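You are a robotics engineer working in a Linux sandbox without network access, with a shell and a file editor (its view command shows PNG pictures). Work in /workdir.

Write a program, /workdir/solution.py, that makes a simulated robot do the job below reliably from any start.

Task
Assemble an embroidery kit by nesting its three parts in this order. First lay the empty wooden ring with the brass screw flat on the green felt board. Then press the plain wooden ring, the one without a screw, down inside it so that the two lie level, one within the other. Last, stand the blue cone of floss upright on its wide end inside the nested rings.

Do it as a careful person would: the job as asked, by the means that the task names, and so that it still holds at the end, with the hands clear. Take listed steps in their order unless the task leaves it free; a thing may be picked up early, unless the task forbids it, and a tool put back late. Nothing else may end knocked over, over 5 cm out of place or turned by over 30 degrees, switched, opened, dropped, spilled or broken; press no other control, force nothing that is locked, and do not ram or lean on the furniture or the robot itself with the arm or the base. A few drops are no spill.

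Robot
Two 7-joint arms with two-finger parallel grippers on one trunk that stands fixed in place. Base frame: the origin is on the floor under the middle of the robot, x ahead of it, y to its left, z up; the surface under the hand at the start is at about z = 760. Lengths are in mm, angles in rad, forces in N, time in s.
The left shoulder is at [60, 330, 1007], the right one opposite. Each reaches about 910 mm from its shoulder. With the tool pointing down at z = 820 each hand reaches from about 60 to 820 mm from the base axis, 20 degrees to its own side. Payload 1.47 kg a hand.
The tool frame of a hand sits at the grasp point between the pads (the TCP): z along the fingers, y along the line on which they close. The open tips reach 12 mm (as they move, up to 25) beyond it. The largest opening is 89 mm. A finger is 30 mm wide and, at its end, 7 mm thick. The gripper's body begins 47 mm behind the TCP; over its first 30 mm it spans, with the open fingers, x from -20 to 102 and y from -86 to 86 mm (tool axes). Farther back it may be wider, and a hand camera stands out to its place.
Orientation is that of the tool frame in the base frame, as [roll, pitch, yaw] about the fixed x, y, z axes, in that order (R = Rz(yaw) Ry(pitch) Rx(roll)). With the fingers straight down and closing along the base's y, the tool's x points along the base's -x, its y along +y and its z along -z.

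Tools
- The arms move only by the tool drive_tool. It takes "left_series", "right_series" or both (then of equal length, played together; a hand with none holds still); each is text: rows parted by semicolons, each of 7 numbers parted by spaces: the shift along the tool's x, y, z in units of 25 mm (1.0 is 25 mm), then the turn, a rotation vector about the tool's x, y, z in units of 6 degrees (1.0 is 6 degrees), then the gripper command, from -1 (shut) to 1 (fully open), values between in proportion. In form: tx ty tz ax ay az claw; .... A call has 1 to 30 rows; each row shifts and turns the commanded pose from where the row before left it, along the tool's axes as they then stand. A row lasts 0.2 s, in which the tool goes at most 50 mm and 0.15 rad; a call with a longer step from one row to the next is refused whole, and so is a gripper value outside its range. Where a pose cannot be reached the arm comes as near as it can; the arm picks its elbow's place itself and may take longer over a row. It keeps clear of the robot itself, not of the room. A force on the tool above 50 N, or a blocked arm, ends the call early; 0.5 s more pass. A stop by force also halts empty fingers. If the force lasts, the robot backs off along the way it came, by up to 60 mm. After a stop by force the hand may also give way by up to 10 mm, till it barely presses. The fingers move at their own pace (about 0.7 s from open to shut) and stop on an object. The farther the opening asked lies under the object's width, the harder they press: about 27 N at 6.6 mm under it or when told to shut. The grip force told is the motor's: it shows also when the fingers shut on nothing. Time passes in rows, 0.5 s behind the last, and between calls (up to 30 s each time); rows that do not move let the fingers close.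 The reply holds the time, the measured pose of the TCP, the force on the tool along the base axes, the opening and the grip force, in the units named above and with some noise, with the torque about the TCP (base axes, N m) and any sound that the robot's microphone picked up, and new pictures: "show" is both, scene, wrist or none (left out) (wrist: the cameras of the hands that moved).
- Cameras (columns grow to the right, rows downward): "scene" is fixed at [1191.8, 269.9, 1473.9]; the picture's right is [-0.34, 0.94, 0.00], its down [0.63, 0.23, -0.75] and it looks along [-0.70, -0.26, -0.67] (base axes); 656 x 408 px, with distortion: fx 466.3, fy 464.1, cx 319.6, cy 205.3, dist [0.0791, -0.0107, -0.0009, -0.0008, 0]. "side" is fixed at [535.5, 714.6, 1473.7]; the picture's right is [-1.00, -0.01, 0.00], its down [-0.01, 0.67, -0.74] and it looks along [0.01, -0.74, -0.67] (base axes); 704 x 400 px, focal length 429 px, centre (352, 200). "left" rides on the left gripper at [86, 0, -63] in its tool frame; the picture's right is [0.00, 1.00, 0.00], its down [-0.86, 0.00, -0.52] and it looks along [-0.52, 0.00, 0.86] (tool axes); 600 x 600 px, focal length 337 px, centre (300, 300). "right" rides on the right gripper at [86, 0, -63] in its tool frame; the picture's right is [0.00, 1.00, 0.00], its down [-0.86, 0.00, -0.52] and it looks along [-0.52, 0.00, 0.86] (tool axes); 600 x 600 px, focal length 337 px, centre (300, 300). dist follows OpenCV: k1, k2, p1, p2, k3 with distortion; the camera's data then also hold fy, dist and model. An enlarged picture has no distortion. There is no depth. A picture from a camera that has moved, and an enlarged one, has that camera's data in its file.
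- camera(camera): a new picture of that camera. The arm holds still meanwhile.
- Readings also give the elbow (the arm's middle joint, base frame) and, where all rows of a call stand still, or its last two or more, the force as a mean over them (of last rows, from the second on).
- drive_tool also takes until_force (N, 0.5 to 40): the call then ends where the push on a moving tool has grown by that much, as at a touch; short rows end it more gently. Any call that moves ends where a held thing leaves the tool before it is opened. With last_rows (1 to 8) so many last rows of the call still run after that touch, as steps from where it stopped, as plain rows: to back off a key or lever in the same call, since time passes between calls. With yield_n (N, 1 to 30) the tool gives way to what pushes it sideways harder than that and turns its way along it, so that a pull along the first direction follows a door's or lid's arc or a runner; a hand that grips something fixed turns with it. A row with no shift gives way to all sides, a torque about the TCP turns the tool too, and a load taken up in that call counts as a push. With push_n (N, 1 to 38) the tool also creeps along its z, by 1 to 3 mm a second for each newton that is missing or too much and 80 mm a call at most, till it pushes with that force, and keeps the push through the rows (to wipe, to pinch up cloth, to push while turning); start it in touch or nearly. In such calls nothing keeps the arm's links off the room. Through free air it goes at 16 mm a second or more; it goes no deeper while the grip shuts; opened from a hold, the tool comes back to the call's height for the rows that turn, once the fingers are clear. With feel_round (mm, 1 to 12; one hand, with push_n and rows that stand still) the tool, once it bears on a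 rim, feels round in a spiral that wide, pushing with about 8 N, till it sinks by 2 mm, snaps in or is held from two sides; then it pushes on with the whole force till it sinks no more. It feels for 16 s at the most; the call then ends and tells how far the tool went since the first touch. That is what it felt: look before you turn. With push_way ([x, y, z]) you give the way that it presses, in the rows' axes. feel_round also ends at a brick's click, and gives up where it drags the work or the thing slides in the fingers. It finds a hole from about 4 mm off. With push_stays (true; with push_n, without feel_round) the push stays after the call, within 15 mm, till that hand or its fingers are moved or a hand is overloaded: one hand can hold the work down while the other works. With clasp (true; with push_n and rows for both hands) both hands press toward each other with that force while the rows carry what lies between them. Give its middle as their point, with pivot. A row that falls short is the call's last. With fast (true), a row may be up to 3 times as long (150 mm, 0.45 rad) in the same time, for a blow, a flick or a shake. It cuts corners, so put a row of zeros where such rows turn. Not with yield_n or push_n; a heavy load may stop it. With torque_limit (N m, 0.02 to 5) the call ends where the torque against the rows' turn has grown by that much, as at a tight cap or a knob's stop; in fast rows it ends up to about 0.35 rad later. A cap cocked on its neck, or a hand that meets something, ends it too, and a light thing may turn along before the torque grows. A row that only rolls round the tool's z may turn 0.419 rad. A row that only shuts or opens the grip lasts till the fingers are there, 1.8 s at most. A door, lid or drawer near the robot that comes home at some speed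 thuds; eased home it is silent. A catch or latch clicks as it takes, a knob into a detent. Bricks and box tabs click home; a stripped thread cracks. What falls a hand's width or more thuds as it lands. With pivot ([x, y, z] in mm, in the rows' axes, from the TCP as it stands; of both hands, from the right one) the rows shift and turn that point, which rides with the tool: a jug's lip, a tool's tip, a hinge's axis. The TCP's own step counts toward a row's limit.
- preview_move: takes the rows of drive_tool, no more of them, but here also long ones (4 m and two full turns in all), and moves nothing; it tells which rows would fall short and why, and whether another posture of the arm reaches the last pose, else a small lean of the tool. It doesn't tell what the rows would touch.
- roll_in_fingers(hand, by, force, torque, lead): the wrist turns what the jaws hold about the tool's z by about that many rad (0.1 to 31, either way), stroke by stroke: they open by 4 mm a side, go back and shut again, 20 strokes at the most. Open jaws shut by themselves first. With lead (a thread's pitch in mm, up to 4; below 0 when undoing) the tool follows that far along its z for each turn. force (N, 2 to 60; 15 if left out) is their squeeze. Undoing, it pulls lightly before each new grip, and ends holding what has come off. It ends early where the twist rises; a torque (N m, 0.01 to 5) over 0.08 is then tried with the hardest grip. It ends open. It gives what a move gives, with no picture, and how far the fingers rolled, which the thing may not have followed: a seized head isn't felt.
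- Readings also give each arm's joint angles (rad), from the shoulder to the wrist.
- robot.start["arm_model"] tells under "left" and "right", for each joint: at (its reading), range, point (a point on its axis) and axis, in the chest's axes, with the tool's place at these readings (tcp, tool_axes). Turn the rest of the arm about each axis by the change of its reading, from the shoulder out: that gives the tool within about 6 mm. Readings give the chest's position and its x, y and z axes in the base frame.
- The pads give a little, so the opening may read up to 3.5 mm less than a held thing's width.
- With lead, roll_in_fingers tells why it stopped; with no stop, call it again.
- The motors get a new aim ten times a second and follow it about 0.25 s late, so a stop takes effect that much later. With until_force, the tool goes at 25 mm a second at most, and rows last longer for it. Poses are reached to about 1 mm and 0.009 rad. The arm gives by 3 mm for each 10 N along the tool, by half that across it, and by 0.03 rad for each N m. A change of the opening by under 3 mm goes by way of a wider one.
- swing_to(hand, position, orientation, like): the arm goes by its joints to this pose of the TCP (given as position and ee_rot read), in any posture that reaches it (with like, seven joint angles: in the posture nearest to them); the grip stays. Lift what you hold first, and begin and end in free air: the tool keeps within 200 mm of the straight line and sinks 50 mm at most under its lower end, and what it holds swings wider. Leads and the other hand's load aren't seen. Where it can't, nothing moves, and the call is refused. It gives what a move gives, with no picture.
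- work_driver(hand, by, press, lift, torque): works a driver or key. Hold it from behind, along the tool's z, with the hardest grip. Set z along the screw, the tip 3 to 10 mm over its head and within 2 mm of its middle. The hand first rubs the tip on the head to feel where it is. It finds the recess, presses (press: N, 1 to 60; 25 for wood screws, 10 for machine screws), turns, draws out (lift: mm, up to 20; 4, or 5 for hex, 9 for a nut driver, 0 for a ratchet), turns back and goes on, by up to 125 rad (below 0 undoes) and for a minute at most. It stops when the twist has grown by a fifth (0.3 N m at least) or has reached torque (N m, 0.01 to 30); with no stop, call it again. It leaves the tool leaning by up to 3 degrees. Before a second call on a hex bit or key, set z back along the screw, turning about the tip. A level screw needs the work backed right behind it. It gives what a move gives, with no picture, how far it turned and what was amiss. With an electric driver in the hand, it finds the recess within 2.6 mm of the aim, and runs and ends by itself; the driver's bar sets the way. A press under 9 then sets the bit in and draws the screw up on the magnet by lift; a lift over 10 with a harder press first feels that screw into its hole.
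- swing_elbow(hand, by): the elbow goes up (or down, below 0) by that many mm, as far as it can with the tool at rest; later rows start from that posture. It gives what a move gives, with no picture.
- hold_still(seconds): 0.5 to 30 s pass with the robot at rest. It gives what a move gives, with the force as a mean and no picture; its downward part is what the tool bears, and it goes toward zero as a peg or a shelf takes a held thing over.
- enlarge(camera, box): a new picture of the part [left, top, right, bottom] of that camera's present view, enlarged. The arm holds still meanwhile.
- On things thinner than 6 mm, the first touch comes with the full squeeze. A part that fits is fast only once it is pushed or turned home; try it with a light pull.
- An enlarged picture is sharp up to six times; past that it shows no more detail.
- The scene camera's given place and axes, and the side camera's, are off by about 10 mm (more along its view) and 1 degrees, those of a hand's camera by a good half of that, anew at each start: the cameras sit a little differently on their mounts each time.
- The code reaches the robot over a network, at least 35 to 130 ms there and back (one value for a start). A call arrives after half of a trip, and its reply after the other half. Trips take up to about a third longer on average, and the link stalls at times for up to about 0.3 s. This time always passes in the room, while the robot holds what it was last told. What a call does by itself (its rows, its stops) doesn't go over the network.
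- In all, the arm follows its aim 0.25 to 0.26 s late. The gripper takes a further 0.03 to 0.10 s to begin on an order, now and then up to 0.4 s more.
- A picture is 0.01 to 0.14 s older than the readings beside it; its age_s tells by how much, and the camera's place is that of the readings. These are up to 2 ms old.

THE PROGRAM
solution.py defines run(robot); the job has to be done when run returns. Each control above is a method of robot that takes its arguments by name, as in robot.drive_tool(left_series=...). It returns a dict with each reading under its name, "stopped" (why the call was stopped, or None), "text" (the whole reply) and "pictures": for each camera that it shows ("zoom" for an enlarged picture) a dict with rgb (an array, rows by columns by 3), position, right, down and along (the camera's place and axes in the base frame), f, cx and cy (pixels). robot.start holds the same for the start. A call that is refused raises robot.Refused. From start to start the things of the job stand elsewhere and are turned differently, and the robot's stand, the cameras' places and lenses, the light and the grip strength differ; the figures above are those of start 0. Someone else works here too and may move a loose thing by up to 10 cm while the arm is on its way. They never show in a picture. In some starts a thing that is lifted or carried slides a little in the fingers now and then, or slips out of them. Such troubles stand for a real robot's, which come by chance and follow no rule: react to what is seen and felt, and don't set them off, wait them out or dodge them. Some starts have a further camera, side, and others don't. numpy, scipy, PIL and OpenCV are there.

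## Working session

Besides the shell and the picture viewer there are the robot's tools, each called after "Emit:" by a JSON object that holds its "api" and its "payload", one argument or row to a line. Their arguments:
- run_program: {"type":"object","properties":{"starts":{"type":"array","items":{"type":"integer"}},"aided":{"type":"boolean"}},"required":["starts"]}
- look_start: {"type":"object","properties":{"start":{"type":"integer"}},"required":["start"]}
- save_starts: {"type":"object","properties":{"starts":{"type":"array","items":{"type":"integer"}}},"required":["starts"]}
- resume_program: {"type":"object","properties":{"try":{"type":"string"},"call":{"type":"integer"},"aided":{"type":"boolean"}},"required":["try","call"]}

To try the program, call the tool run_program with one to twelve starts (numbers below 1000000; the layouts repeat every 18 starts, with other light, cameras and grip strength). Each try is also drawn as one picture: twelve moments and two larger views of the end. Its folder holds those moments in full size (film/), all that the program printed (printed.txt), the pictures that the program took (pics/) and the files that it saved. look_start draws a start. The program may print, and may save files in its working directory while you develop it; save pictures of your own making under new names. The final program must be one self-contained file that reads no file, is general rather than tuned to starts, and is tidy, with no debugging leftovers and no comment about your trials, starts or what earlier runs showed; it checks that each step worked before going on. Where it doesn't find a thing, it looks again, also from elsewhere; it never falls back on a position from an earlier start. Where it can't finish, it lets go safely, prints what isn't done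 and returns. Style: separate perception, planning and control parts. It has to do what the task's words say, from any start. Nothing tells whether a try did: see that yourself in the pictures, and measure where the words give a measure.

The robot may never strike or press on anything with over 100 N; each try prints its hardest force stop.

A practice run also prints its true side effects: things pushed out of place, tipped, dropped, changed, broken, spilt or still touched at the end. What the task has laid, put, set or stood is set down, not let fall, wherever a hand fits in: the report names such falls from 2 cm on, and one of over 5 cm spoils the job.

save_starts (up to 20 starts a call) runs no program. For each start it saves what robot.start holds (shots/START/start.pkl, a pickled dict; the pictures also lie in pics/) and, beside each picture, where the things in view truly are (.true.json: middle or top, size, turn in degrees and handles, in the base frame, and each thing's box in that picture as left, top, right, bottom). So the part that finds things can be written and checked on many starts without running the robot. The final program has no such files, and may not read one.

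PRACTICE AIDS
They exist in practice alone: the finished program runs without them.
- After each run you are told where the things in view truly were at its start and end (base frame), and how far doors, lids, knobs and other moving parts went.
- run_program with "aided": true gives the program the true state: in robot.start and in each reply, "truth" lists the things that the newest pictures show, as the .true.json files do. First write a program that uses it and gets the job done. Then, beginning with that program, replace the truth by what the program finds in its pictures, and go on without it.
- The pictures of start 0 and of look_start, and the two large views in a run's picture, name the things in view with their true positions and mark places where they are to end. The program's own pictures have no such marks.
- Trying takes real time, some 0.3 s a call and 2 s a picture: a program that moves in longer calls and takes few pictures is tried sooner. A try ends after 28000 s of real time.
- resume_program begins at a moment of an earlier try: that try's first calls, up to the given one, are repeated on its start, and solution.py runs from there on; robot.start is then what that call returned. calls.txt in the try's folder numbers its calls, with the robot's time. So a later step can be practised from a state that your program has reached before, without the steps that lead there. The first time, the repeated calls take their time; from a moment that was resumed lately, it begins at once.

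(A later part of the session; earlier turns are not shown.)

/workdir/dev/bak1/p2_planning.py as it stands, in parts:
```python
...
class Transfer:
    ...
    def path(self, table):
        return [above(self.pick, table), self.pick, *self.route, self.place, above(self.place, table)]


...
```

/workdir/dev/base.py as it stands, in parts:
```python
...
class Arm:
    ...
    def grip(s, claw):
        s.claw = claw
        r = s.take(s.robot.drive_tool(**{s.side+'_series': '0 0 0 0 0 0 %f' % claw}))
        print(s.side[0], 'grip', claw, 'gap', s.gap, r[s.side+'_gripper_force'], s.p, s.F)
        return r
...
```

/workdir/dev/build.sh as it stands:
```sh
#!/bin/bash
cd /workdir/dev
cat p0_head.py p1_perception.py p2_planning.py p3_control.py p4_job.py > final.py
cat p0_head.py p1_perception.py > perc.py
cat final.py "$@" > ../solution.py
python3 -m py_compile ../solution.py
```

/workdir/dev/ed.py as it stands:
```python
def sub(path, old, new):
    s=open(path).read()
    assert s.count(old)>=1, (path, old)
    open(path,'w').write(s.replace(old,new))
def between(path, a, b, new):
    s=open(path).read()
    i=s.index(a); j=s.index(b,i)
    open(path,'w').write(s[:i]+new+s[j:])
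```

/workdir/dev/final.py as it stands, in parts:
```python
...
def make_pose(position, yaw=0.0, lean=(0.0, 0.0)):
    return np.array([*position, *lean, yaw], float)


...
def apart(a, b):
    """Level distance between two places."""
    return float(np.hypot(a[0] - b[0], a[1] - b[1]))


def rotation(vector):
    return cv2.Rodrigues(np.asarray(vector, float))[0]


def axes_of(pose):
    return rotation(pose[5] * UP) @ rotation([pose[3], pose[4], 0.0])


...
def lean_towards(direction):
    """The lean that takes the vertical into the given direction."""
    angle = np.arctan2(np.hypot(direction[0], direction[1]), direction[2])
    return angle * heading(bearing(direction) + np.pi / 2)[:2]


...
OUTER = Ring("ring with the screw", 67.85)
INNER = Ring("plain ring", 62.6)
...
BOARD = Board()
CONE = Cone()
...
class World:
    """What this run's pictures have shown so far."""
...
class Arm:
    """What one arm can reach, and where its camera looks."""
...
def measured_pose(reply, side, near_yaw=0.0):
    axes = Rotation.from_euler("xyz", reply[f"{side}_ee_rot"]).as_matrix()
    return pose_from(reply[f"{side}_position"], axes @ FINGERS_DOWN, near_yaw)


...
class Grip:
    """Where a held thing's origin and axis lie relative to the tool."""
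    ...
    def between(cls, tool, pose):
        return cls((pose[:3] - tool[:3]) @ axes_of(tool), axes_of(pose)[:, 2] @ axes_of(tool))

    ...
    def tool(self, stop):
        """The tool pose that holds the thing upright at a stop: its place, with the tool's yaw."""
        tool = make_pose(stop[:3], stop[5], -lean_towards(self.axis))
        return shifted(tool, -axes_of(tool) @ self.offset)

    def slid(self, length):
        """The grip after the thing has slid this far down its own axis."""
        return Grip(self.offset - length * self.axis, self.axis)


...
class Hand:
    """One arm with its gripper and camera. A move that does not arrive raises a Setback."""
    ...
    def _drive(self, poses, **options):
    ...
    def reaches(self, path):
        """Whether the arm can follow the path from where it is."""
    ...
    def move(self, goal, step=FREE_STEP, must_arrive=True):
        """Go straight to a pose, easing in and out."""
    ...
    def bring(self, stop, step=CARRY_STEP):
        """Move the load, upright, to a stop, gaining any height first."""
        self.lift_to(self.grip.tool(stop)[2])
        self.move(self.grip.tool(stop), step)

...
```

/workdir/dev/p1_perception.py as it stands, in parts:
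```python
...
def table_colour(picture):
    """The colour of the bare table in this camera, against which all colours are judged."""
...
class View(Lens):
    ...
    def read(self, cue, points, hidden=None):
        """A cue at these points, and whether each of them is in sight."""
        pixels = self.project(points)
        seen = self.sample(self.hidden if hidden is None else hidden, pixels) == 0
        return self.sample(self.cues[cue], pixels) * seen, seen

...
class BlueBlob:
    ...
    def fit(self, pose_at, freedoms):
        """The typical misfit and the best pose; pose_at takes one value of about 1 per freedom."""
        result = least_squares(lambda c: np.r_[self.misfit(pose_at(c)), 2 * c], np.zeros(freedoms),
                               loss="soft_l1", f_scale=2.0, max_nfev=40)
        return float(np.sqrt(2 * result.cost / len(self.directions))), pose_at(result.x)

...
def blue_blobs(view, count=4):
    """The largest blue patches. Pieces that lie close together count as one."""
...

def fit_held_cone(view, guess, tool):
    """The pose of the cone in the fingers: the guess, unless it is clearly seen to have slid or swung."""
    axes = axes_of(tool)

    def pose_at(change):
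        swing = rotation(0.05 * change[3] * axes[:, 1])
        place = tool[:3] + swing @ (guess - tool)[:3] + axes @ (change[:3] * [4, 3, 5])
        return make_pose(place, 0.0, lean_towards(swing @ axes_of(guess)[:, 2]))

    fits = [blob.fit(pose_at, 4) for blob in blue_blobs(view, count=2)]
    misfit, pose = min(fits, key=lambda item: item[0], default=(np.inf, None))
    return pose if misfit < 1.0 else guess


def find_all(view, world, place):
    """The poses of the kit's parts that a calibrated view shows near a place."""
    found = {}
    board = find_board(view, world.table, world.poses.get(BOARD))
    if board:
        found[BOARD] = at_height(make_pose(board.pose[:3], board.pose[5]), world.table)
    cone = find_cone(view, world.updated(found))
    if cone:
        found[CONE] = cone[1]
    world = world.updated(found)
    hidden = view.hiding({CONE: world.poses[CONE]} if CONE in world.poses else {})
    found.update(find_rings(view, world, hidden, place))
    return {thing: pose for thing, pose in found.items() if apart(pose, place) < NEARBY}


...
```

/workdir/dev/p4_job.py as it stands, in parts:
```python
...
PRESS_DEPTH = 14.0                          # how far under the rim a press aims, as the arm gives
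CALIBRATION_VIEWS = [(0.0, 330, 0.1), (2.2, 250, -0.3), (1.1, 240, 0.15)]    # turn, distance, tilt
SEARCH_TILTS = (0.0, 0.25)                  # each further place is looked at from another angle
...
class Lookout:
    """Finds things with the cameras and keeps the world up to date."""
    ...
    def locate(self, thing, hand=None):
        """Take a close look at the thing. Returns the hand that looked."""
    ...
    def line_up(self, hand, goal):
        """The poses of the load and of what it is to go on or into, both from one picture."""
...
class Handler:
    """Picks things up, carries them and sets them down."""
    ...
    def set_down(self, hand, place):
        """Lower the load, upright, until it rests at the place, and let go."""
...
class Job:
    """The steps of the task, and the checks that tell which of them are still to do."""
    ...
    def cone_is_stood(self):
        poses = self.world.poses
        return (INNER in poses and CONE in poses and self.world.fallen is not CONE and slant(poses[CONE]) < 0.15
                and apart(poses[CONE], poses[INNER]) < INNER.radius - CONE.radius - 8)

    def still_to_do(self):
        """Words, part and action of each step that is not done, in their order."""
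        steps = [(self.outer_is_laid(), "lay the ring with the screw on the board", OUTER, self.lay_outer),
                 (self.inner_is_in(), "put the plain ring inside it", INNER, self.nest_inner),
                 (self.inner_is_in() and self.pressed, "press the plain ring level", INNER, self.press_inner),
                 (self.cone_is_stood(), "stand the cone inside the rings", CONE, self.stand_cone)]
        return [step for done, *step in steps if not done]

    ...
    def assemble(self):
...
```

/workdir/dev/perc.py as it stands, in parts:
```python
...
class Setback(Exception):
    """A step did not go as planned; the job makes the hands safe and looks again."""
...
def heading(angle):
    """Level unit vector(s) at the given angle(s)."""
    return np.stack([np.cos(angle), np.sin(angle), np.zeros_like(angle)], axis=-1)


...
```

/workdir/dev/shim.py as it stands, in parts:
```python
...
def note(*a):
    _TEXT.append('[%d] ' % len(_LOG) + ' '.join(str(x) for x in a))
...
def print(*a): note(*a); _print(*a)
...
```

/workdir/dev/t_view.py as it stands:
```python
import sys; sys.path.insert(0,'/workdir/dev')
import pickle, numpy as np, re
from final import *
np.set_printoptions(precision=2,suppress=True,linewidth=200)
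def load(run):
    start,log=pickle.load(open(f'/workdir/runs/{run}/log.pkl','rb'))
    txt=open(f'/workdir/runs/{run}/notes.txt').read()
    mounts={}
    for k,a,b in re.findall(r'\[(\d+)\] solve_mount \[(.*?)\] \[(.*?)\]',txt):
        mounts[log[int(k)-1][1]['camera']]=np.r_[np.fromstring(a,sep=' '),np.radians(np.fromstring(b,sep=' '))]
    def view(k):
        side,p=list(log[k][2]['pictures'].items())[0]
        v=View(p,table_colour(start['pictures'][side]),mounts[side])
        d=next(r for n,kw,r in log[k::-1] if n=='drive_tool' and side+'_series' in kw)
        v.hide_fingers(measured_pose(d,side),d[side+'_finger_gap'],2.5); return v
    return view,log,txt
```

```bash
cd /workdir/dev; cat > /tmp/e.py <<'EOF'
import sys; sys.path.insert(0,'/workdir/dev')
from ed import sub, between
between('p1_perception.py', "def fit_held_cone", "def find_all", '''def fit_held_cone(view, guess, tool):
    """The pose of the cone in the fingers: the guess, unless it is clearly seen to have slid or swung."""
    axes, axis = axes_of(tool), axes_of(guess)[:, 2]

    def pose_at(change):
        swing = rotation(0.05 * change[3] * axes[:, 1] + 0.03 * change[4] * np.cross(axes[:, 1], axis))
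        place = tool[:3] + swing @ (guess - tool)[:3] + axes @ (change[:3] * [4, 2, 5])
        return make_pose(place, 0.0, lean_towards(swing @ axis))

    for slack, blob in itertools.product((1, 4), blue_blobs(view, count=2)):
        misfit, pose = blob.fit(lambda change: pose_at(slack * change), 5)
        if misfit < 0.9:
            return pose
    return guess


''')
sub('p4_job.py', "apart(poses[CONE], poses[INNER]) < INNER.radius - CONE.radius - 8)", "apart(poses[CONE], poses[INNER]) < CONE_TOLERANCE)")
sub('p4_job.py', """CALIBRATION_VIEWS =""", """CONE_TOLERANCE = 15.0                       # from the rings' middle
CALIBRATION_VIEWS =""")
EOF
python3 /tmp/e.py && ./build.sh shim.py && awk 'length>115' final.py
cat > inj_resume.py <<'EOF'

# ---- resume with the slid cone in the left hand (dev only) ----
def _run(robot):
    job = Job.__new__(Job); job.robot, job.world, job.pressed = robot, World(table=760.0), True
    w = job.world
    w.poses = {BOARD: make_pose([534.6, -56.5, 760.0], 0.68), OUTER: make_pose([534.2, -56.6, 774.6]), INNER: make_pose([533.4, -56.1, 775.4])}
    job.hands = {}
    for side in ('left', 'right'):
        h = Hand.__new__(Hand); h.robot, h.side = robot, side
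        h.arm = Arm.__new__(Arm); h.arm.__dict__.update({k: (np.array(v) if isinstance(v, list) else v) for k, v in _S[side]['arm'].items()})
        h.white, h.mount = np.array(_S[side]['white']), np.array(_S[side]['mount'])
        h.pose = h.aim = np.array(_S[side]['pose']); h.opening = _S[side]['gap']; h.claw = -1.0 if side == 'left' else 1.0
        h.load = h.grip = None; h.parked = side == 'right'; job.hands[side] = h
    L = job.lookout = Lookout.__new__(Lookout); L.robot, L.hands, L.world, L.whites = robot, job.hands, w, {}
    L.leads = {t: [] for t in (BOARD, OUTER, INNER, CONE)}
    job.handler = Handler(L)
    h = job.hands['left']; h.load = CONE; a = np.array([0.66, 0, 0.76]); h.grip = Grip(np.array([-61.05, 1.26, -70.55]), a / np.linalg.norm(a))
    job.handler.set_down(h, L.line_up(h, OUTER)[1]); L.locate(CONE, h)
    job.assemble(); print(job.still_to_do())
EOF
python3 - <<'EOF'
import sys; sys.path.insert(0,'/workdir/dev')
from t_view import *
start,log=pickle.load(open('/workdir/runs/035_start1005/log.pkl','rb')); txt=open('/workdir/runs/035_start1005/notes.txt').read()
S={}
for side in ('left','right'):
    d=next(r for n,kw,r in log[176::-1] if n=='drive_tool' and side+'_series' in kw)
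    S[side]=dict(arm={k:(v.tolist() if hasattr(v,'tolist') else v) for k,v in Arm(start,side).__dict__.items()},white=table_colour(start['pictures'][side]).tolist(),pose=measured_pose(d,side,-0.8).tolist(),gap=d[side+'_finger_gap'])
for k,a,b in re.findall(r'\[(\d+)\] solve_mount \[(.*?)\] \[(.*?)\]',txt):
    S[log[int(k)-1][1]['camera']]['mount']=np.r_[np.fromstring(a,sep=' '),np.radians(np.fromstring(b,sep=' '))].tolist()
open('/workdir/dev/inj_resume.py','a').write('_S = %r\n'%S); print(S['right']['pose'],S['left']['pose'])
EOF
./build.sh shim.py inj_resume.py; sed -n 175,180p ../runs/035_start1005/calls.txt
```

```text
[309.3, -562.4, 1020.9, 0.0015926514662537093, -0.0020000008455145, -1.5605910609353357] [531.9, -58.7, 889.5, 0.002958498469418096, -0.7150013119908476, -0.7792506118165881]
175 343.2 s drive_tool
176 345.1 s drive_tool
177 347.5 s drive_tool
178 347.6 s camera
179 348.9 s drive_tool
180 351.6 s drive_tool
```

Emit:
{"api": "resume_program", "payload": {
  "try": "035_start1005",
  "call": 177
}}

```text
start 1005: the program ran to its end; ended at 343 s after 1 calls; force stops 0; side effects: cone blue tipped; picture: runs/036_start1005/film.png
truly, at the start (base frame, mm): outer hoop ring middle [517.0, 260.0, 765.0], turned 43.0 degrees; felt bead board middle [534.0, -57.0, 764.0], turned -141.0 degrees; inner hoop ring middle [495.0, -306.0, 765.0], turned -133.0 degrees; outer ring top [495.0, 233.0, 760.0], turned 43.0 degrees; floss cone middle [860.0, 395.0, 808.0], turned 143.0 degrees; outer ring screw middle [449.0, 292.0, 765.0], turned to 0.0 degrees (shut 0.0, open 2880.0); outer ring half middle [464.0, 203.0, 765.0], turned to 0.0 degrees (shut 0.0, open 3.0)
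truly, at the end (base frame, mm): outer hoop ring middle [554.0, -29.0, 773.0], turned 45.0 degrees; felt bead board middle [534.0, -57.0, 764.0], turned -141.0 degrees; inner hoop ring middle [532.0, -57.0, 773.0], turned -130.0 degrees; outer ring top [532.0, -57.0, 768.0], turned 45.0 degrees; floss cone middle [823.0, 337.0, 780.0], turned 155.0 degrees; parked thread middle [839.0, 137.0, 773.0]; parked thread middle [843.0, 145.0, 773.0]; parked thread middle [845.0, 148.0, 773.0]; linen cloth middle [836.0, 134.0, 764.0]; parked thread middle [859.0, 146.0, 772.0]; tiger embroidery hoop middle [864.0, 101.0, 767.0], turned -90.0 degrees; parked thread middle [827.0, 53.0, 772.0]; parked thread middle [829.0, 50.0, 772.0]; parked thread middle [831.0, 50.0, 772.0]; parked thread middle [895.0, 81.0, 772.0]; hoop thumb screw middle [921.0, 125.0, 769.0], turned to -0.0 degrees (shut -360.0, open 360.0)
truly, parts that move: outer ring screw turns from 0 (shut) to 2880 (open) degrees: 0 at the start, 0 to 0 on the way, 0 at the end; outer ring half turns from 0 (shut) to 3 (open) degrees: 0 at the start, 0 to 0 on the way, 0 at the end; hoop thumb screw turns from -360 (shut) to 360 (open) degrees: -0 at the start, -0 to -0 on the way, -0 at the end; winder chuck turns from 0 (shut) to 360 (open) degrees: 0 at the start, 0 to 0 on the way, 0 at the end; iron heat dial turns from 0 (shut) to 270 (open) degrees: 0 at the start, 0 to 0 on the way, 0 at the end
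CRASH job.handler.set_down(h, L.line_up(h, OUTER)[1]); L.locate(CONE, h)
                            ~~~~~~~~~^^^^^^^^^^
  File "solution.py", line 1595, in g
    r = f(*a, **k); t = show(a, r)
                        ~~~~^^^^^^
  File "solution.py", line 1608, in <lambda>
    _wrap(Lookout, 'line_up', lambda a, r: ('held', _p(r[0]), 'goal', _p(r[1]), _LAST[-1], _truth(a[0])))
                                                                                ~~~~~^^^^
IndexError: list index out of range
```

```bash
cd /workdir/dev; rm inj_resume.py; cat > inj_swing.py <<'EOF'

# ---- one forced topple, then a wrong belief about the held cone (dev only) ----
_rng = np.random.default_rng()
_left = [1]
_carry = Handler.carry
def _carry2(self, hand, thing, transfer):
    _carry(self, hand, thing, transfer)
    if thing is not CONE: return
    w = self.world
    if _left[0] > 0:
        _left[0] -= 1
        o = w.poses[OUTER]; ang = np.sign(hand.arm.shoulder[1]) * _rng.uniform(0.9, 1.7); r = _rng.choice([45, 60, 110, 170])
        hand.bring(make_pose([*(o[:3] + r * heading(ang))[:2], w.table + 36], hand.aim[5]))
        tool = hand.aim.copy(); a = _rng.uniform(0, 2 * np.pi); tool[3:5] += 0.5 * np.array([np.cos(a), np.sin(a)])
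        if hand.reaches([tool]): hand.move(tool)
        note('INJECT drop at r', r, hand.pose)
        hand.claw = 1.0; hand._drive([hand.aim] * 6); hand.opening = 0.0
        raise Setback('injected drop')
    g = hand.grip; R = rotation(_rng.choice([-1, 1]) * _rng.uniform(0.15, 0.3) * np.cross([0, 1, 0], g.axis) + [0, _rng.uniform(-0.1, 0.1), 0])
    hand.grip = Grip(R @ g.offset, R @ g.axis).slid(_rng.uniform(-12, 12))
    note('INJECT belief', g.offset, g.axis, '->', hand.grip.offset, hand.grip.axis)
Handler.carry = _carry2
EOF
./build.sh shim.py inj_swing.py
```

```text
(no output)
```

Emit:
{"api": "run_program", "payload": {
  "starts": [19,1079,1041,1037]
}}

```text
start 19: the program ran to its end; ended at 307 s after 149 calls; force stops 0; side effects: none; picture: runs/037_start19/film.png
truly, at the start (base frame, mm): outer hoop ring middle [538.0, 441.0, 765.0], turned 51.0 degrees; felt bead board middle [464.0, -28.0, 764.0], turned -20.0 degrees; inner hoop ring middle [448.0, -283.0, 765.0], turned 31.0 degrees; outer ring top [520.0, 411.0, 760.0], turned 51.0 degrees; floss cone middle [726.0, 358.0, 808.0], turned -149.0 degrees; outer ring screw middle [466.0, 463.0, 765.0], turned to 0.0 degrees (shut 0.0, open 2880.0); outer ring half middle [493.0, 377.0, 765.0], turned to 0.0 degrees (shut 0.0, open 3.0)
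truly, at the end (base frame, mm): outer hoop ring middle [480.0, 4.0, 773.0], turned 57.0 degrees; felt bead board middle [464.0, -28.0, 764.0], turned -20.0 degrees; inner hoop ring middle [464.0, -27.0, 773.0], turned 62.0 degrees; outer ring top [465.0, -28.0, 768.0], turned 57.0 degrees; floss cone middle [467.0, -30.0, 816.0], turned -153.0 degrees; winder crank middle [684.0, -630.0, 823.0], turned to 0.0 degrees (shut 0.0, open 360.0)
truly, parts that move: outer ring screw turns from 0 (shut) to 2880 (open) degrees: 0 at the start, 0 to 0 on the way, 0 at the end; outer ring half turns from 0 (shut) to 3 (open) degrees: 0 at the start, 0 to 0 on the way, 0 at the end; winder crank turns from 0 (shut) to 360 (open) degrees: 0 at the start, 0 to 0 on the way, 0 at the end; practice hoop screw turns from -360 (shut) to 0 (open) degrees: 0 at the start, 0 to 0 on the way, 0 at the end; hoop thumb screw turns from -360 (shut) to 360 (open) degrees: -0 at the start, -0 to -0 on the way, -0 at the end; winder chuck turns from 0 (shut) to 360 (open) degrees: 0 at the start, 0 to 0 on the way, 0 at the end
Setback: injected drop
The kit is assembled.

start 1079: the program ran to its end; ended at 313 s after 158 calls; force stops 0; side effects: none; picture: runs/037_start1079/film.png
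truly, at the start (base frame, mm): outer hoop ring middle [510.0, 217.0, 765.0], turned -89.0 degrees; felt bead board middle [504.0, -51.0, 764.0], turned 93.0 degrees; inner hoop ring middle [440.0, -381.0, 765.0], turned -76.0 degrees; outer ring top [504.0, 252.0, 760.0], turned -89.0 degrees; floss cone middle [579.0, 338.0, 808.0], turned -31.0 degrees; outer ring half middle [503.0, 295.0, 765.0], turned to 0.0 degrees (shut 0.0, open 3.0); outer ring screw middle [579.0, 247.0, 765.0], turned to 0.0 degrees (shut 0.0, open 2880.0); practice hoop middle [690.0, -298.0, 765.0], turned -70.0 degrees; tiger embroidery hoop middle [764.0, 101.0, 767.0], turned -90.0 degrees; practice hoop screw middle [767.0, -277.0, 765.0], turned to 0.0 degrees (shut -360.0, open 0.0); linen cloth middle [736.0, 134.0, 764.0]; hoop thumb screw middle [821.0, 125.0, 769.0], turned to -0.0 degrees (shut -360.0, open 360.0); thread offcut middle [875.0, 13.0, 761.0]; flame floss skein middle [856.0, 109.0, 768.0], turned -90.0 degrees; floss bobbin middle [850.0, -300.0, 763.0], turned -65.0 degrees; floss cone middle [665.0, -470.0, 824.0], turned -90.0 degrees
truly, at the end (base frame, mm): outer hoop ring middle [510.0, -85.0, 773.0], turned -87.0 degrees; felt bead board middle [504.0, -51.0, 764.0], turned 93.0 degrees; inner hoop ring middle [503.0, -50.0, 773.0], turned -81.0 degrees; outer ring top [504.0, -50.0, 768.0], turned -87.0 degrees; floss cone middle [502.0, -52.0, 816.0], turned -27.0 degrees; winder crank middle [634.0, -680.0, 823.0], turned to 0.0 degrees (shut 0.0, open 360.0); winder chuck middle [665.0, -580.0, 806.0], turned to 0.0 degrees (shut 0.0, open 360.0); floss cone middle [665.0, -470.0, 824.0], turned -90.0 degrees
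truly, parts that move: outer ring half turns from 0 (shut) to 3 (open) degrees: 0 at the start, 0 to 0 on the way, 0 at the end; outer ring screw turns from 0 (shut) to 2880 (open) degrees: 0 at the start, 0 to 0 on the way, 0 at the end; practice hoop screw turns from -360 (shut) to 0 (open) degrees: 0 at the start, 0 to 0 on the way, 0 at the end; hoop thumb screw turns from -360 (shut) to 360 (open) degrees: -0 at the start, -0 to -0 on the way, -0 at the end; winder crank turns from 0 (shut) to 360 (open) degrees: 0 at the start, 0 to 0 on the way, 0 at the end; winder chuck turns from 0 (shut) to 360 (open) degrees: 0 at the start, 0 to 0 on the way, 0 at the end
Setback: injected drop
The kit is assembled.

start 1041: the program ran to its end; ended at 326 s after 164 calls; force stops 0; side effects: none; picture: runs/037_start1041/film.png
truly, at the start (base frame, mm): outer hoop ring middle [517.0, 260.0, 765.0], turned 43.0 degrees; felt bead board middle [534.0, -57.0, 764.0], turned -141.0 degrees; inner hoop ring middle [495.0, -306.0, 765.0], turned -133.0 degrees; outer ring top [495.0, 233.0, 760.0], turned 43.0 degrees; floss cone middle [860.0, 395.0, 808.0], turned 143.0 degrees; outer ring screw middle [449.0, 292.0, 765.0], turned to 0.0 degrees (shut 0.0, open 2880.0); outer ring half middle [464.0, 203.0, 765.0], turned to 0.0 degrees (shut 0.0, open 3.0); practice hoop middle [790.0, -298.0, 765.0], turned -70.0 degrees
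truly, at the end (base frame, mm): outer hoop ring middle [559.0, -31.0, 773.0], turned 39.0 degrees; felt bead board middle [534.0, -57.0, 764.0], turned -141.0 degrees; inner hoop ring middle [535.0, -56.0, 773.0], turned -132.0 degrees; outer ring top [535.0, -57.0, 768.0], turned 39.0 degrees; floss cone middle [536.0, -58.0, 816.0], turned 150.0 degrees
truly, parts that move: outer ring screw turns from 0 (shut) to 2880 (open) degrees: 0 at the start, 0 to 0 on the way, 0 at the end; outer ring half turns from 0 (shut) to 3 (open) degrees: 0 at the start, 0 to 0 on the way, 0 at the end; practice hoop screw turns from -360 (shut) to 0 (open) degrees: 0 at the start, 0 to 0 on the way, 0 at the end; hoop thumb screw turns from -360 (shut) to 360 (open) degrees: -0 at the start, -0 to -0 on the way, -0 at the end; winder chuck turns from 0 (shut) to 360 (open) degrees: 0 at the start, 0 to 0 on the way, 0 at the end; winder crank turns from 0 (shut) to 360 (open) degrees: 0 at the start, 0 to 0 on the way, 0 at the end; iron heat dial turns from 0 (shut) to 270 (open) degrees: 0 at the start, 0 to 0 on the way, 0 at the end
Setback: the plain ring is no longer where it was
Setback: injected drop
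The kit is assembled.

start 1037: the program ran to its end; ended at 300 s after 146 calls; force stops 0; side effects: none; picture: runs/037_start1037/film.png
truly, at the start (base frame, mm): outer hoop ring middle [505.0, 375.0, 765.0], turned -58.0 degrees; felt bead board middle [451.0, -38.0, 764.0], turned 85.0 degrees; inner hoop ring middle [469.0, -331.0, 765.0], turned 44.0 degrees; outer ring top [482.0, 402.0, 760.0], turned -58.0 degrees; floss cone middle [701.0, 394.0, 808.0], turned 61.0 degrees; outer ring half middle [459.0, 438.0, 765.0], turned to 0.0 degrees (shut 0.0, open 3.0); outer ring screw middle [549.0, 436.0, 765.0], turned to 0.0 degrees (shut 0.0, open 2880.0)
truly, at the end (base frame, mm): outer hoop ring middle [477.0, -63.0, 773.0], turned -54.0 degrees; felt bead board middle [451.0, -38.0, 764.0], turned 85.0 degrees; inner hoop ring middle [452.0, -39.0, 773.0], turned 48.0 degrees; outer ring top [452.0, -38.0, 768.0], turned -54.0 degrees; floss cone middle [453.0, -39.0, 816.0], turned 78.0 degrees; winder crank middle [634.0, -630.0, 823.0], turned to 0.0 degrees (shut 0.0, open 360.0); winder chuck middle [665.0, -530.0, 806.0], turned to 0.0 degrees (shut 0.0, open 360.0); floss cone middle [665.0, -420.0, 824.0], turned -90.0 degrees
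truly, parts that move: outer ring half turns from 0 (shut) to 3 (open) degrees: 0 at the start, 0 to 0 on the way, 0 at the end; outer ring screw turns from 0 (shut) to 2880 (open) degrees: 0 at the start, 0 to 0 on the way, 0 at the end; winder crank turns from 0 (shut) to 360 (open) degrees: 0 at the start, 0 to 0 on the way, 0 at the end; winder chuck turns from 0 (shut) to 360 (open) degrees: 0 at the start, 0 to 0 on the way, 0 at the end; practice hoop screw turns from -360 (shut) to 0 (open) degrees: 0 at the start, 0 to 0 on the way, 0 at the end; hoop thumb screw turns from -360 (shut) to 360 (open) degrees: -0 at the start, -0 to -0 on the way, -0 at the end
Setback: injected drop
The kit is assembled.
```

```bash
cd /workdir/dev; grep -h -A1 "INJECT belief" ../runs/037_start*/notes.txt | cut -c1-170; ./build.sh && cmp final.py ../solution.py && cp final.py good_038.py && md5sum ../solution.py && awk 'length>115' ../solution.py; grep -nE "truth|pickle|open\(|note\(|INJECT" ../solution.py
```

```text
[137] INJECT belief [-24.18  -0.42 -43.4 ] [ 0.47 -0.02  0.88] -> [-21.39  -8.25 -31.52] [0.53 0.17 0.83]
[138] check_grip (449.7 -39.0 796.3 s0.017) off [-22.37  -1.35 -44.72] axis [ 0.46 -0.01  0.89] gap 43.8
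--
[155] INJECT belief [-32.86   4.1  -63.4 ] [ 0.53 -0.07  0.85] -> [-31.03  16.15 -67.56] [ 0.47 -0.23  0.85]
[156] check_grip (533.3 -56.6 795.7 s0.049) off [-33.51   3.26 -62.68] axis [ 0.57 -0.06  0.82] gap 40.3
--
[149] INJECT belief [-18.63   0.57 -63.13] [ 0.3  -0.01  0.96] -> [-26.79  19.59 -67.54] [ 0.37 -0.26  0.89]
[150] check_grip (504.2 -48.9 798.3 s0.025) off [-19.54   0.9  -60.68] axis [ 0.31 -0.03  0.95] gap 40.1
--
[140] INJECT belief [-19.3   -0.48 -61.66] [0.3  0.01 0.95] -> [-16.69 -13.4  -53.64] [0.29 0.23 0.93]
[141] check_grip (463.5 -27.6 796.3 s0.030) off [-19.49  -1.19 -61.11] axis [0.29 0.04 0.96] gap 40.7
eb986a2b08316701ff551adc2b2a9222  ../solution.py
```

Emit:
{"api": "run_program", "payload": {
  "starts": [400,401,402,403,404,405,406,407,408]
}}

```text
start 400: the program ran to its end; ended at 244 s after 123 calls; force stops 0; side effects: none; picture: runs/038_start400/film.png
truly, at the start (base frame, mm): outer hoop ring middle [531.0, 279.0, 765.0], turned 50.0 degrees; felt bead board middle [480.0, -46.0, 764.0], turned 44.0 degrees; inner hoop ring middle [474.0, -358.0, 765.0], turned -29.0 degrees; outer ring top [512.0, 249.0, 760.0], turned 50.0 degrees; floss cone middle [700.0, 445.0, 808.0], turned 102.0 degrees; outer ring screw middle [459.0, 302.0, 765.0], turned to 0.0 degrees (shut 0.0, open 2880.0); outer ring half middle [485.0, 215.0, 765.0], turned to 0.0 degrees (shut 0.0, open 3.0); practice hoop middle [740.0, -248.0, 765.0], turned -70.0 degrees
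truly, at the end (base frame, mm): outer hoop ring middle [499.0, -15.0, 773.0], turned 51.0 degrees; felt bead board middle [480.0, -46.0, 764.0], turned 44.0 degrees; inner hoop ring middle [480.0, -46.0, 773.0], turned -25.0 degrees; outer ring top [481.0, -45.0, 768.0], turned 51.0 degrees; floss cone middle [483.0, -44.0, 816.0], turned 102.0 degrees; winder crank middle [684.0, -630.0, 823.0], turned to 0.0 degrees (shut 0.0, open 360.0)
truly, parts that move: outer ring screw turns from 0 (shut) to 2880 (open) degrees: 0 at the start, 0 to 0 on the way, 0 at the end; outer ring half turns from 0 (shut) to 3 (open) degrees: 0 at the start, 0 to 0 on the way, 0 at the end; winder crank turns from 0 (shut) to 360 (open) degrees: 0 at the start, 0 to 0 on the way, 0 at the end; practice hoop screw turns from -360 (shut) to 0 (open) degrees: 0 at the start, 0 to 0 on the way, 0 at the end; hoop thumb screw turns from -360 (shut) to 360 (open) degrees: -0 at the start, -0 to -0 on the way, -0 at the end; winder chuck turns from 0 (shut) to 360 (open) degrees: 0 at the start, 0 to 0 on the way, 0 at the end
The kit is assembled.

start 401: the program ran to its end; ended at 253 s after 120 calls; force stops 0; side effects: none; picture: runs/038_start401/film.png
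truly, at the start (base frame, mm): outer hoop ring middle [430.0, 170.0, 765.0], turned -22.0 degrees; felt bead board middle [570.0, -20.0, 764.0], turned -90.0 degrees; inner hoop ring middle [403.0, -379.0, 765.0], turned -128.0 degrees; outer ring top [396.0, 179.0, 760.0], turned -22.0 degrees; floss cone middle [684.0, 371.0, 808.0], turned 25.0 degrees; outer ring screw middle [430.0, 246.0, 765.0], turned to 0.0 degrees (shut 0.0, open 2880.0); outer ring half middle [356.0, 195.0, 765.0], turned to 0.0 degrees (shut 0.0, open 3.0); practice hoop middle [690.0, -248.0, 765.0], turned -70.0 degrees; floss cone middle [665.0, -420.0, 824.0], turned -90.0 degrees; practice hoop screw middle [767.0, -227.0, 765.0], turned to 0.0 degrees (shut -360.0, open 0.0)
truly, at the end (base frame, mm): outer hoop ring middle [605.0, -29.0, 773.0], turned -25.0 degrees; felt bead board middle [570.0, -20.0, 764.0], turned -90.0 degrees; inner hoop ring middle [571.0, -20.0, 773.0], turned -134.0 degrees; outer ring top [571.0, -19.0, 768.0], turned -25.0 degrees; floss cone middle [568.0, -19.0, 816.0], turned 26.0 degrees; winder crank middle [634.0, -630.0, 823.0], turned to 0.0 degrees (shut 0.0, open 360.0); winder chuck middle [665.0, -530.0, 806.0], turned to 0.0 degrees (shut 0.0, open 360.0); floss cone middle [665.0, -420.0, 824.0], turned -90.0 degrees
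truly, parts that move: outer ring screw turns from 0 (shut) to 2880 (open) degrees: 0 at the start, 0 to 0 on the way, 0 at the end; outer ring half turns from 0 (shut) to 3 (open) degrees: 0 at the start, 0 to 0 on the way, 0 at the end; practice hoop screw turns from -360 (shut) to 0 (open) degrees: 0 at the start, 0 to 0 on the way, 0 at the end; winder crank turns from 0 (shut) to 360 (open) degrees: 0 at the start, 0 to 0 on the way, 0 at the end; winder chuck turns from 0 (shut) to 360 (open) degrees: 0 at the start, 0 to 0 on the way, 0 at the end; hoop thumb screw turns from -360 (shut) to 360 (open) degrees: -0 at the start, -0 to -0 on the way, -0 at the end
The kit is assembled.

start 402: the program ran to its end; ended at 247 s after 120 calls; force stops 0; side effects: none; picture: runs/038_start402/film.png
truly, at the start (base frame, mm): outer hoop ring middle [625.0, 296.0, 765.0], turned 159.0 degrees; felt bead board middle [555.0, 32.0, 764.0], turned 89.0 degrees; inner hoop ring middle [483.0, -380.0, 765.0], turned -87.0 degrees; outer ring top [659.0, 288.0, 760.0], turned 159.0 degrees; floss cone middle [764.0, 331.0, 808.0], turned 169.0 degrees; outer ring screw middle [626.0, 220.0, 765.0], turned to 0.0 degrees (shut 0.0, open 2880.0); outer ring half middle [700.0, 272.0, 765.0], turned to 0.0 degrees (shut 0.0, open 3.0)
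truly, at the end (base frame, mm): outer hoop ring middle [522.0, 43.0, 773.0], turned 154.0 degrees; felt bead board middle [555.0, 32.0, 764.0], turned 89.0 degrees; inner hoop ring middle [555.0, 32.0, 773.0], turned -90.0 degrees; outer ring top [556.0, 32.0, 768.0], turned 154.0 degrees; floss cone middle [557.0, 33.0, 816.0], turned 166.0 degrees
truly, parts that move: outer ring screw turns from 0 (shut) to 2880 (open) degrees: 0 at the start, 0 to 0 on the way, 0 at the end; outer ring half turns from 0 (shut) to 3 (open) degrees: 0 at the start, 0 to 0 on the way, 0 at the end; hoop thumb screw turns from -360 (shut) to 360 (open) degrees: -0 at the start, -0 to -0 on the way, -0 at the end; practice hoop screw turns from -360 (shut) to 0 (open) degrees: 0 at the start, 0 to 0 on the way, 0 at the end; winder chuck turns from 0 (shut) to 360 (open) degrees: 0 at the start, 0 to 0 on the way, 0 at the end; winder crank turns from 0 (shut) to 360 (open) degrees: 0 at the start, 0 to 0 on the way, 0 at the end
The kit is assembled.

start 403: the program ran to its end; ended at 367 s after 189 calls; force stops 0; side effects: none; picture: runs/038_start403/film.png
truly, at the start (base frame, mm): outer hoop ring middle [502.0, 228.0, 765.0], turned 28.0 degrees; felt bead board middle [529.0, -43.0, 764.0], turned 171.0 degrees; inner hoop ring middle [546.0, -300.0, 765.0], turned 86.0 degrees; outer ring top [474.0, 207.0, 760.0], turned 28.0 degrees; floss cone middle [727.0, 271.0, 808.0], turned 114.0 degrees; outer ring screw middle [444.0, 276.0, 765.0], turned to 0.0 degrees (shut 0.0, open 2880.0); outer ring half middle [436.0, 186.0, 765.0], turned to 0.0 degrees (shut 0.0, open 3.0); practice hoop middle [790.0, -298.0, 765.0], turned -70.0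 degrees
truly, at the end (base frame, mm): outer hoop ring middle [564.0, -34.0, 773.0], turned 5.0 degrees; felt bead board middle [529.0, -43.0, 764.0], turned 171.0 degrees; inner hoop ring middle [529.0, -42.0, 773.0], turned 99.0 degrees; outer ring top [530.0, -42.0, 768.0], turned 5.0 degrees; floss cone middle [532.0, -41.0, 816.0], turned 96.0 degrees
truly, parts that move: outer ring screw turns from 0 (shut) to 2880 (open) degrees: 0 at the start, 0 to 0 on the way, 0 at the end; outer ring half turns from 0 (shut) to 3 (open) degrees: 0 at the start, 0 to 0 on the way, 0 at the end; practice hoop screw turns from -360 (shut) to 0 (open) degrees: 0 at the start, 0 to 0 on the way, 0 at the end; hoop thumb screw turns from -360 (shut) to 360 (open) degrees: -0 at the start, -0 to -0 on the way, -0 at the end; winder chuck turns from 0 (shut) to 360 (open) degrees: 0 at the start, 0 to 0 on the way, 0 at the end
Setback: the ring with the screw is no longer where it was
Setback: the ring with the screw has left the fingers
Setback: the left hand did not arrive: stopped in row 1 (left hand): the held thing left the tool; the commanded pose is now the measured one
Setback: the plain ring has left the fingers
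The kit is assembled.

start 404: the program ran to its end; ended at 2195 s after 1354 calls; force stops 0; side effects: cone blue tipped; cone blue was dropped, not set down; picture: runs/038_start404/film.png
truly, at the start (base frame, mm): outer hoop ring middle [447.0, 260.0, 765.0], turned -142.0 degrees; felt bead board middle [708.0, -92.0, 764.0], turned 94.0 degrees; inner hoop ring middle [456.0, -334.0, 765.0], turned -113.0 degrees; outer ring top [472.0, 285.0, 760.0], turned -142.0 degrees; floss cone middle [665.0, 233.0, 808.0], turned 94.0 degrees; outer ring half middle [506.0, 311.0, 765.0], turned to 0.0 degrees (shut 0.0, open 3.0); outer ring screw middle [512.0, 221.0, 765.0], turned to 0.0 degrees (shut 0.0, open 2880.0); practice hoop middle [740.0, -298.0, 765.0], turned -70.0 degrees; tiger embroidery hoop middle [814.0, 101.0, 767.0], turned -90.0 degrees; linen cloth middle [786.0, 134.0, 764.0]; practice hoop screw middle [817.0, -277.0, 765.0], turned to 0.0 degrees (shut -360.0, open 0.0); parked thread middle [844.0, 67.0, 770.0]; linen square middle [780.0, 595.0, 773.0]; wool pressing mat middle [775.0, 600.0, 766.0], turned -89.0 degrees; butter floss skein middle [842.0, 254.0, 766.0], turned -90.0 degrees; hoop thumb screw middle [871.0, 125.0, 769.0], turned to -0.0 degrees (shut -360.0, open 360.0)
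truly, at the end (base frame, mm): outer hoop ring middle [741.0, -151.0, 773.0], turned -139.0 degrees; felt bead board middle [763.0, -126.0, 764.0], turned 95.0 degrees; inner hoop ring middle [763.0, -125.0, 773.0], turned -102.0 degrees; outer ring top [764.0, -125.0, 768.0], turned -139.0 degrees; floss cone middle [924.0, 15.0, 780.0], turned 59.0 degrees; winder crank middle [684.0, -680.0, 823.0], turned to 0.0 degrees (shut 0.0, open 360.0)
truly, parts that move: outer ring half turns from 0 (shut) to 3 (open) degrees: 0 at the start, 0 to 0 on the way, 0 at the end; outer ring screw turns from 0 (shut) to 2880 (open) degrees: 0 at the start, 0 to 0 on the way, 0 at the end; practice hoop screw turns from -360 (shut) to 0 (open) degrees: 0 at the start, 0 to 0 on the way, 0 at the end; hoop thumb screw turns from -360 (shut) to 360 (open) degrees: -0 at the start, -0 to -0 on the way, 0 at the end; winder crank turns from 0 (shut) to 360 (open) degrees: 0 at the start, 0 to 0 on the way, 0 at the end; winder chuck turns from 0 (shut) to 360 (open) degrees: 0 at the start, 0 to 0 on the way, 0 at the end; press ram slides from -1 (shut) to 31 (open) mm: 0 at the start, 0 to 0 on the way, 0 at the end; die slide slides from 0 (shut) to 80 (open) mm: 0 at the start, 0 to 0 on the way, 0 at the end
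Setback: the ring with the screw has left the fingers
Setback: the ring with the screw has left the fingers
Setback: the plain ring has left the fingers
Setback: the plain ring has left the fingers
Setback: the blue cone has left the fingers
Setback: the blue cone is not to be seen
Setback: the blue cone is not to be seen
Setback: the blue cone is not to be seen
Setback: the blue cone is not to be seen
Setback: the blue cone is not to be seen
Setback: the blue cone is not to be seen
Setback: the blue cone is not to be seen
Setback: the blue cone is not to be seen
Setback: the blue cone is not to be seen
Setback: the blue cone is not to be seen
Setback: the blue cone is not to be seen
Setback: the blue cone is not to be seen
Setback: the blue cone is not to be seen
Setback: the blue cone is not to be seen
Setback: the blue cone is not to be seen
Setback: the blue cone is not to be seen
Setback: the blue cone is not to be seen
Setback: the blue cone is not to be seen
Setback: the blue cone is not to be seen
Setback: the blue cone is not to be seen
Setback: the blue cone is not to be seen
Setback: the blue cone is not to be seen
Setback: the blue cone is not to be seen
Setback: the blue cone is not to be seen
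Setback: the blue cone is not to be seen
Setback: the blue cone is not to be seen
Setback: the blue cone is not to be seen
Not done, or not seen to be done: lay the ring with the screw on the board; put the plain ring inside it; press the plain ring level; stand the cone inside the rings

start 405: the program ran to its end; ended at 238 s after 120 calls; force stops 0; side effects: none; picture: runs/038_start405/film.png
truly, at the start (base frame, mm): outer hoop ring middle [516.0, 152.0, 765.0], turned -24.0 degrees; felt bead board middle [507.0, -112.0, 764.0], turned -93.0 degrees; inner hoop ring middle [490.0, -458.0, 765.0], turned -145.0 degrees; outer ring top [482.0, 162.0, 760.0], turned -24.0 degrees; floss cone middle [670.0, 308.0, 808.0], turned -102.0 degrees; outer ring half middle [442.0, 180.0, 765.0], turned to 0.0 degrees (shut 0.0, open 3.0); outer ring screw middle [519.0, 227.0, 765.0], turned to 0.0 degrees (shut 0.0, open 2880.0)
truly, at the end (base frame, mm): outer hoop ring middle [541.0, -122.0, 773.0], turned -24.0 degrees; felt bead board middle [507.0, -112.0, 764.0], turned -93.0 degrees; inner hoop ring middle [506.0, -112.0, 773.0], turned -148.0 degrees; outer ring top [507.0, -112.0, 768.0], turned -24.0 degrees; floss cone middle [509.0, -111.0, 816.0], turned -105.0 degrees
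truly, parts that move: outer ring half turns from 0 (shut) to 3 (open) degrees: 0 at the start, 0 to 0 on the way, 0 at the end; outer ring screw turns from 0 (shut) to 2880 (open) degrees: 0 at the start, 0 to 0 on the way, 0 at the end; practice hoop screw turns from -360 (shut) to 0 (open) degrees: 0 at the start, 0 to 0 on the way, 0 at the end; hoop thumb screw turns from -360 (shut) to 360 (open) degrees: -0 at the start, -0 to -0 on the way, -0 at the end; winder chuck turns from 0 (shut) to 360 (open) degrees: 0 at the start, 0 to 0 on the way, 0 at the end
The kit is assembled.

start 406: the program ran to its end; ended at 312 s after 161 calls; force stops 0; side effects: none; picture: runs/038_start406/film.png
truly, at the start (base frame, mm): outer hoop ring middle [488.0, 293.0, 765.0], turned -150.0 degrees; felt bead board middle [480.0, -29.0, 764.0], turned 5.0 degrees; inner hoop ring middle [530.0, -353.0, 765.0], turned 10.0 degrees; outer ring top [516.0, 315.0, 760.0], turned -150.0 degrees; floss cone middle [632.0, 430.0, 808.0], turned -52.0 degrees; outer ring screw middle [548.0, 247.0, 765.0], turned to 0.0 degrees (shut 0.0, open 2880.0); outer ring half middle [553.0, 337.0, 765.0], turned to 0.0 degrees (shut 0.0, open 3.0); practice hoop middle [740.0, -248.0, 765.0], turned -70.0 degrees
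truly, at the end (base frame, mm): outer hoop ring middle [527.0, -29.0, 773.0], turned -147.0 degrees; felt bead board middle [554.0, -7.0, 764.0], turned 9.0 degrees; inner hoop ring middle [553.0, -6.0, 773.0], turned 19.0 degrees; outer ring top [554.0, -6.0, 768.0], turned -147.0 degrees; floss cone middle [552.0, -5.0, 816.0], turned -57.0 degrees; winder crank middle [684.0, -630.0, 823.0], turned to 0.0 degrees (shut 0.0, open 360.0)
truly, parts that move: outer ring screw turns from 0 (shut) to 2880 (open) degrees: 0 at the start, 0 to 0 on the way, 0 at the end; outer ring half turns from 0 (shut) to 3 (open) degrees: 0 at the start, 0 to 0 on the way, 0 at the end; winder crank turns from 0 (shut) to 360 (open) degrees: 0 at the start, 0 to 0 on the way, 0 at the end; hoop thumb screw turns from -360 (shut) to 360 (open) degrees: -0 at the start, -0 to -0 on the way, -0 at the end; practice hoop screw turns from -360 (shut) to 0 (open) degrees: 0 at the start, 0 to 0 on the way, 0 at the end; winder chuck turns from 0 (shut) to 360 (open) degrees: 0 at the start, 0 to 0 on the way, 0 at the end
Setback: the plain ring has left the fingers
The kit is assembled.

start 407: the program ran to its end; ended at 267 s after 132 calls; force stops 0; side effects: none; picture: runs/038_start407/film.png
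truly, at the start (base frame, mm): outer hoop ring middle [505.0, 375.0, 765.0], turned -58.0 degrees; felt bead board middle [451.0, -38.0, 764.0], turned 85.0 degrees; inner hoop ring middle [469.0, -331.0, 765.0], turned 44.0 degrees; outer ring top [482.0, 402.0, 760.0], turned -58.0 degrees; floss cone middle [701.0, 394.0, 808.0], turned 61.0 degrees; outer ring half middle [459.0, 438.0, 765.0], turned to 0.0 degrees (shut 0.0, open 3.0); outer ring screw middle [549.0, 436.0, 765.0], turned to 0.0 degrees (shut 0.0, open 2880.0); linen square middle [730.0, 645.0, 773.0]; wool pressing mat middle [725.0, 650.0, 766.0], turned -89.0 degrees
truly, at the end (base frame, mm): outer hoop ring middle [494.0, -109.0, 773.0], turned -56.0 degrees; felt bead board middle [470.0, -85.0, 764.0], turned 85.0 degrees; inner hoop ring middle [470.0, -83.0, 773.0], turned 42.0 degrees; outer ring top [471.0, -83.0, 768.0], turned -56.0 degrees; floss cone middle [472.0, -86.0, 816.0], turned 61.0 degrees; winder crank middle [634.0, -630.0, 823.0], turned to 0.0 degrees (shut 0.0, open 360.0); winder chuck middle [665.0, -530.0, 806.0], turned to 0.0 degrees (shut 0.0, open 360.0); floss cone middle [665.0, -420.0, 824.0], turned -90.0 degrees
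truly, parts that move: outer ring half turns from 0 (shut) to 3 (open) degrees: 0 at the start, 0 to 0 on the way, 0 at the end; outer ring screw turns from 0 (shut) to 2880 (open) degrees: 0 at the start, 0 to 0 on the way, 0 at the end; winder crank turns from 0 (shut) to 360 (open) degrees: 0 at the start, 0 to 0 on the way, 0 at the end; winder chuck turns from 0 (shut) to 360 (open) degrees: 0 at the start, 0 to 0 on the way, 0 at the end; practice hoop screw turns from -360 (shut) to 0 (open) degrees: 0 at the start, 0 to 0 on the way, 0 at the end; hoop thumb screw turns from -360 (shut) to 360 (open) degrees: -0 at the start, -0 to -0 on the way, -0 at the end
The kit is assembled.

start 408: the program ran to its end; ended at 312 s after 159 calls; force stops 0; side effects: none; picture: runs/038_start408/film.png
truly, at the start (base frame, mm): outer hoop ring middle [594.0, 168.0, 765.0], turned -99.0 degrees; felt bead board middle [510.0, -58.0, 764.0], turned 9.0 degrees; inner hoop ring middle [435.0, -528.0, 765.0], turned 91.0 degrees; outer ring top [595.0, 203.0, 760.0], turned -99.0 degrees; floss cone middle [706.0, 297.0, 808.0], turned 93.0 degrees; outer ring half middle [602.0, 246.0, 765.0], turned to 0.0 degrees (shut 0.0, open 3.0); outer ring screw middle [668.0, 184.0, 765.0], turned to 0.0 degrees (shut 0.0, open 2880.0); practice hoop middle [740.0, -348.0, 765.0], turned -70.0 degrees; linen cloth middle [786.0, 84.0, 764.0]; tiger embroidery hoop middle [814.0, 51.0, 767.0], turned -90.0 degrees
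truly, at the end (base frame, mm): outer hoop ring middle [586.0, -144.0, 773.0], turned -96.0 degrees; felt bead board middle [586.0, -109.0, 764.0], turned 9.0 degrees; inner hoop ring middle [585.0, -108.0, 773.0], turned 85.0 degrees; outer ring top [585.0, -109.0, 768.0], turned -96.0 degrees; floss cone middle [587.0, -110.0, 816.0], turned 88.0 degrees
truly, parts that move: outer ring half turns from 0 (shut) to 3 (open) degrees: 0 at the start, 0 to 0 on the way, 0 at the end; outer ring screw turns from 0 (shut) to 2880 (open) degrees: 0 at the start, 0 to 0 on the way, 0 at the end; hoop thumb screw turns from -360 (shut) to 360 (open) degrees: -0 at the start, -0 to -0 on the way, -0 at the end; practice hoop screw turns from -360 (shut) to 0 (open) degrees: 0 at the start, 0 to 0 on the way, 0 at the end; winder chuck turns from 0 (shut) to 360 (open) degrees: 0 at the start, 0 to 0 on the way, 0 at the end; winder crank turns from 0 (shut) to 360 (open) degrees: 0 at the start, 0 to 0 on the way, 0 at the end
Setback: the ring with the screw has left the fingers
The kit is assembled.
```

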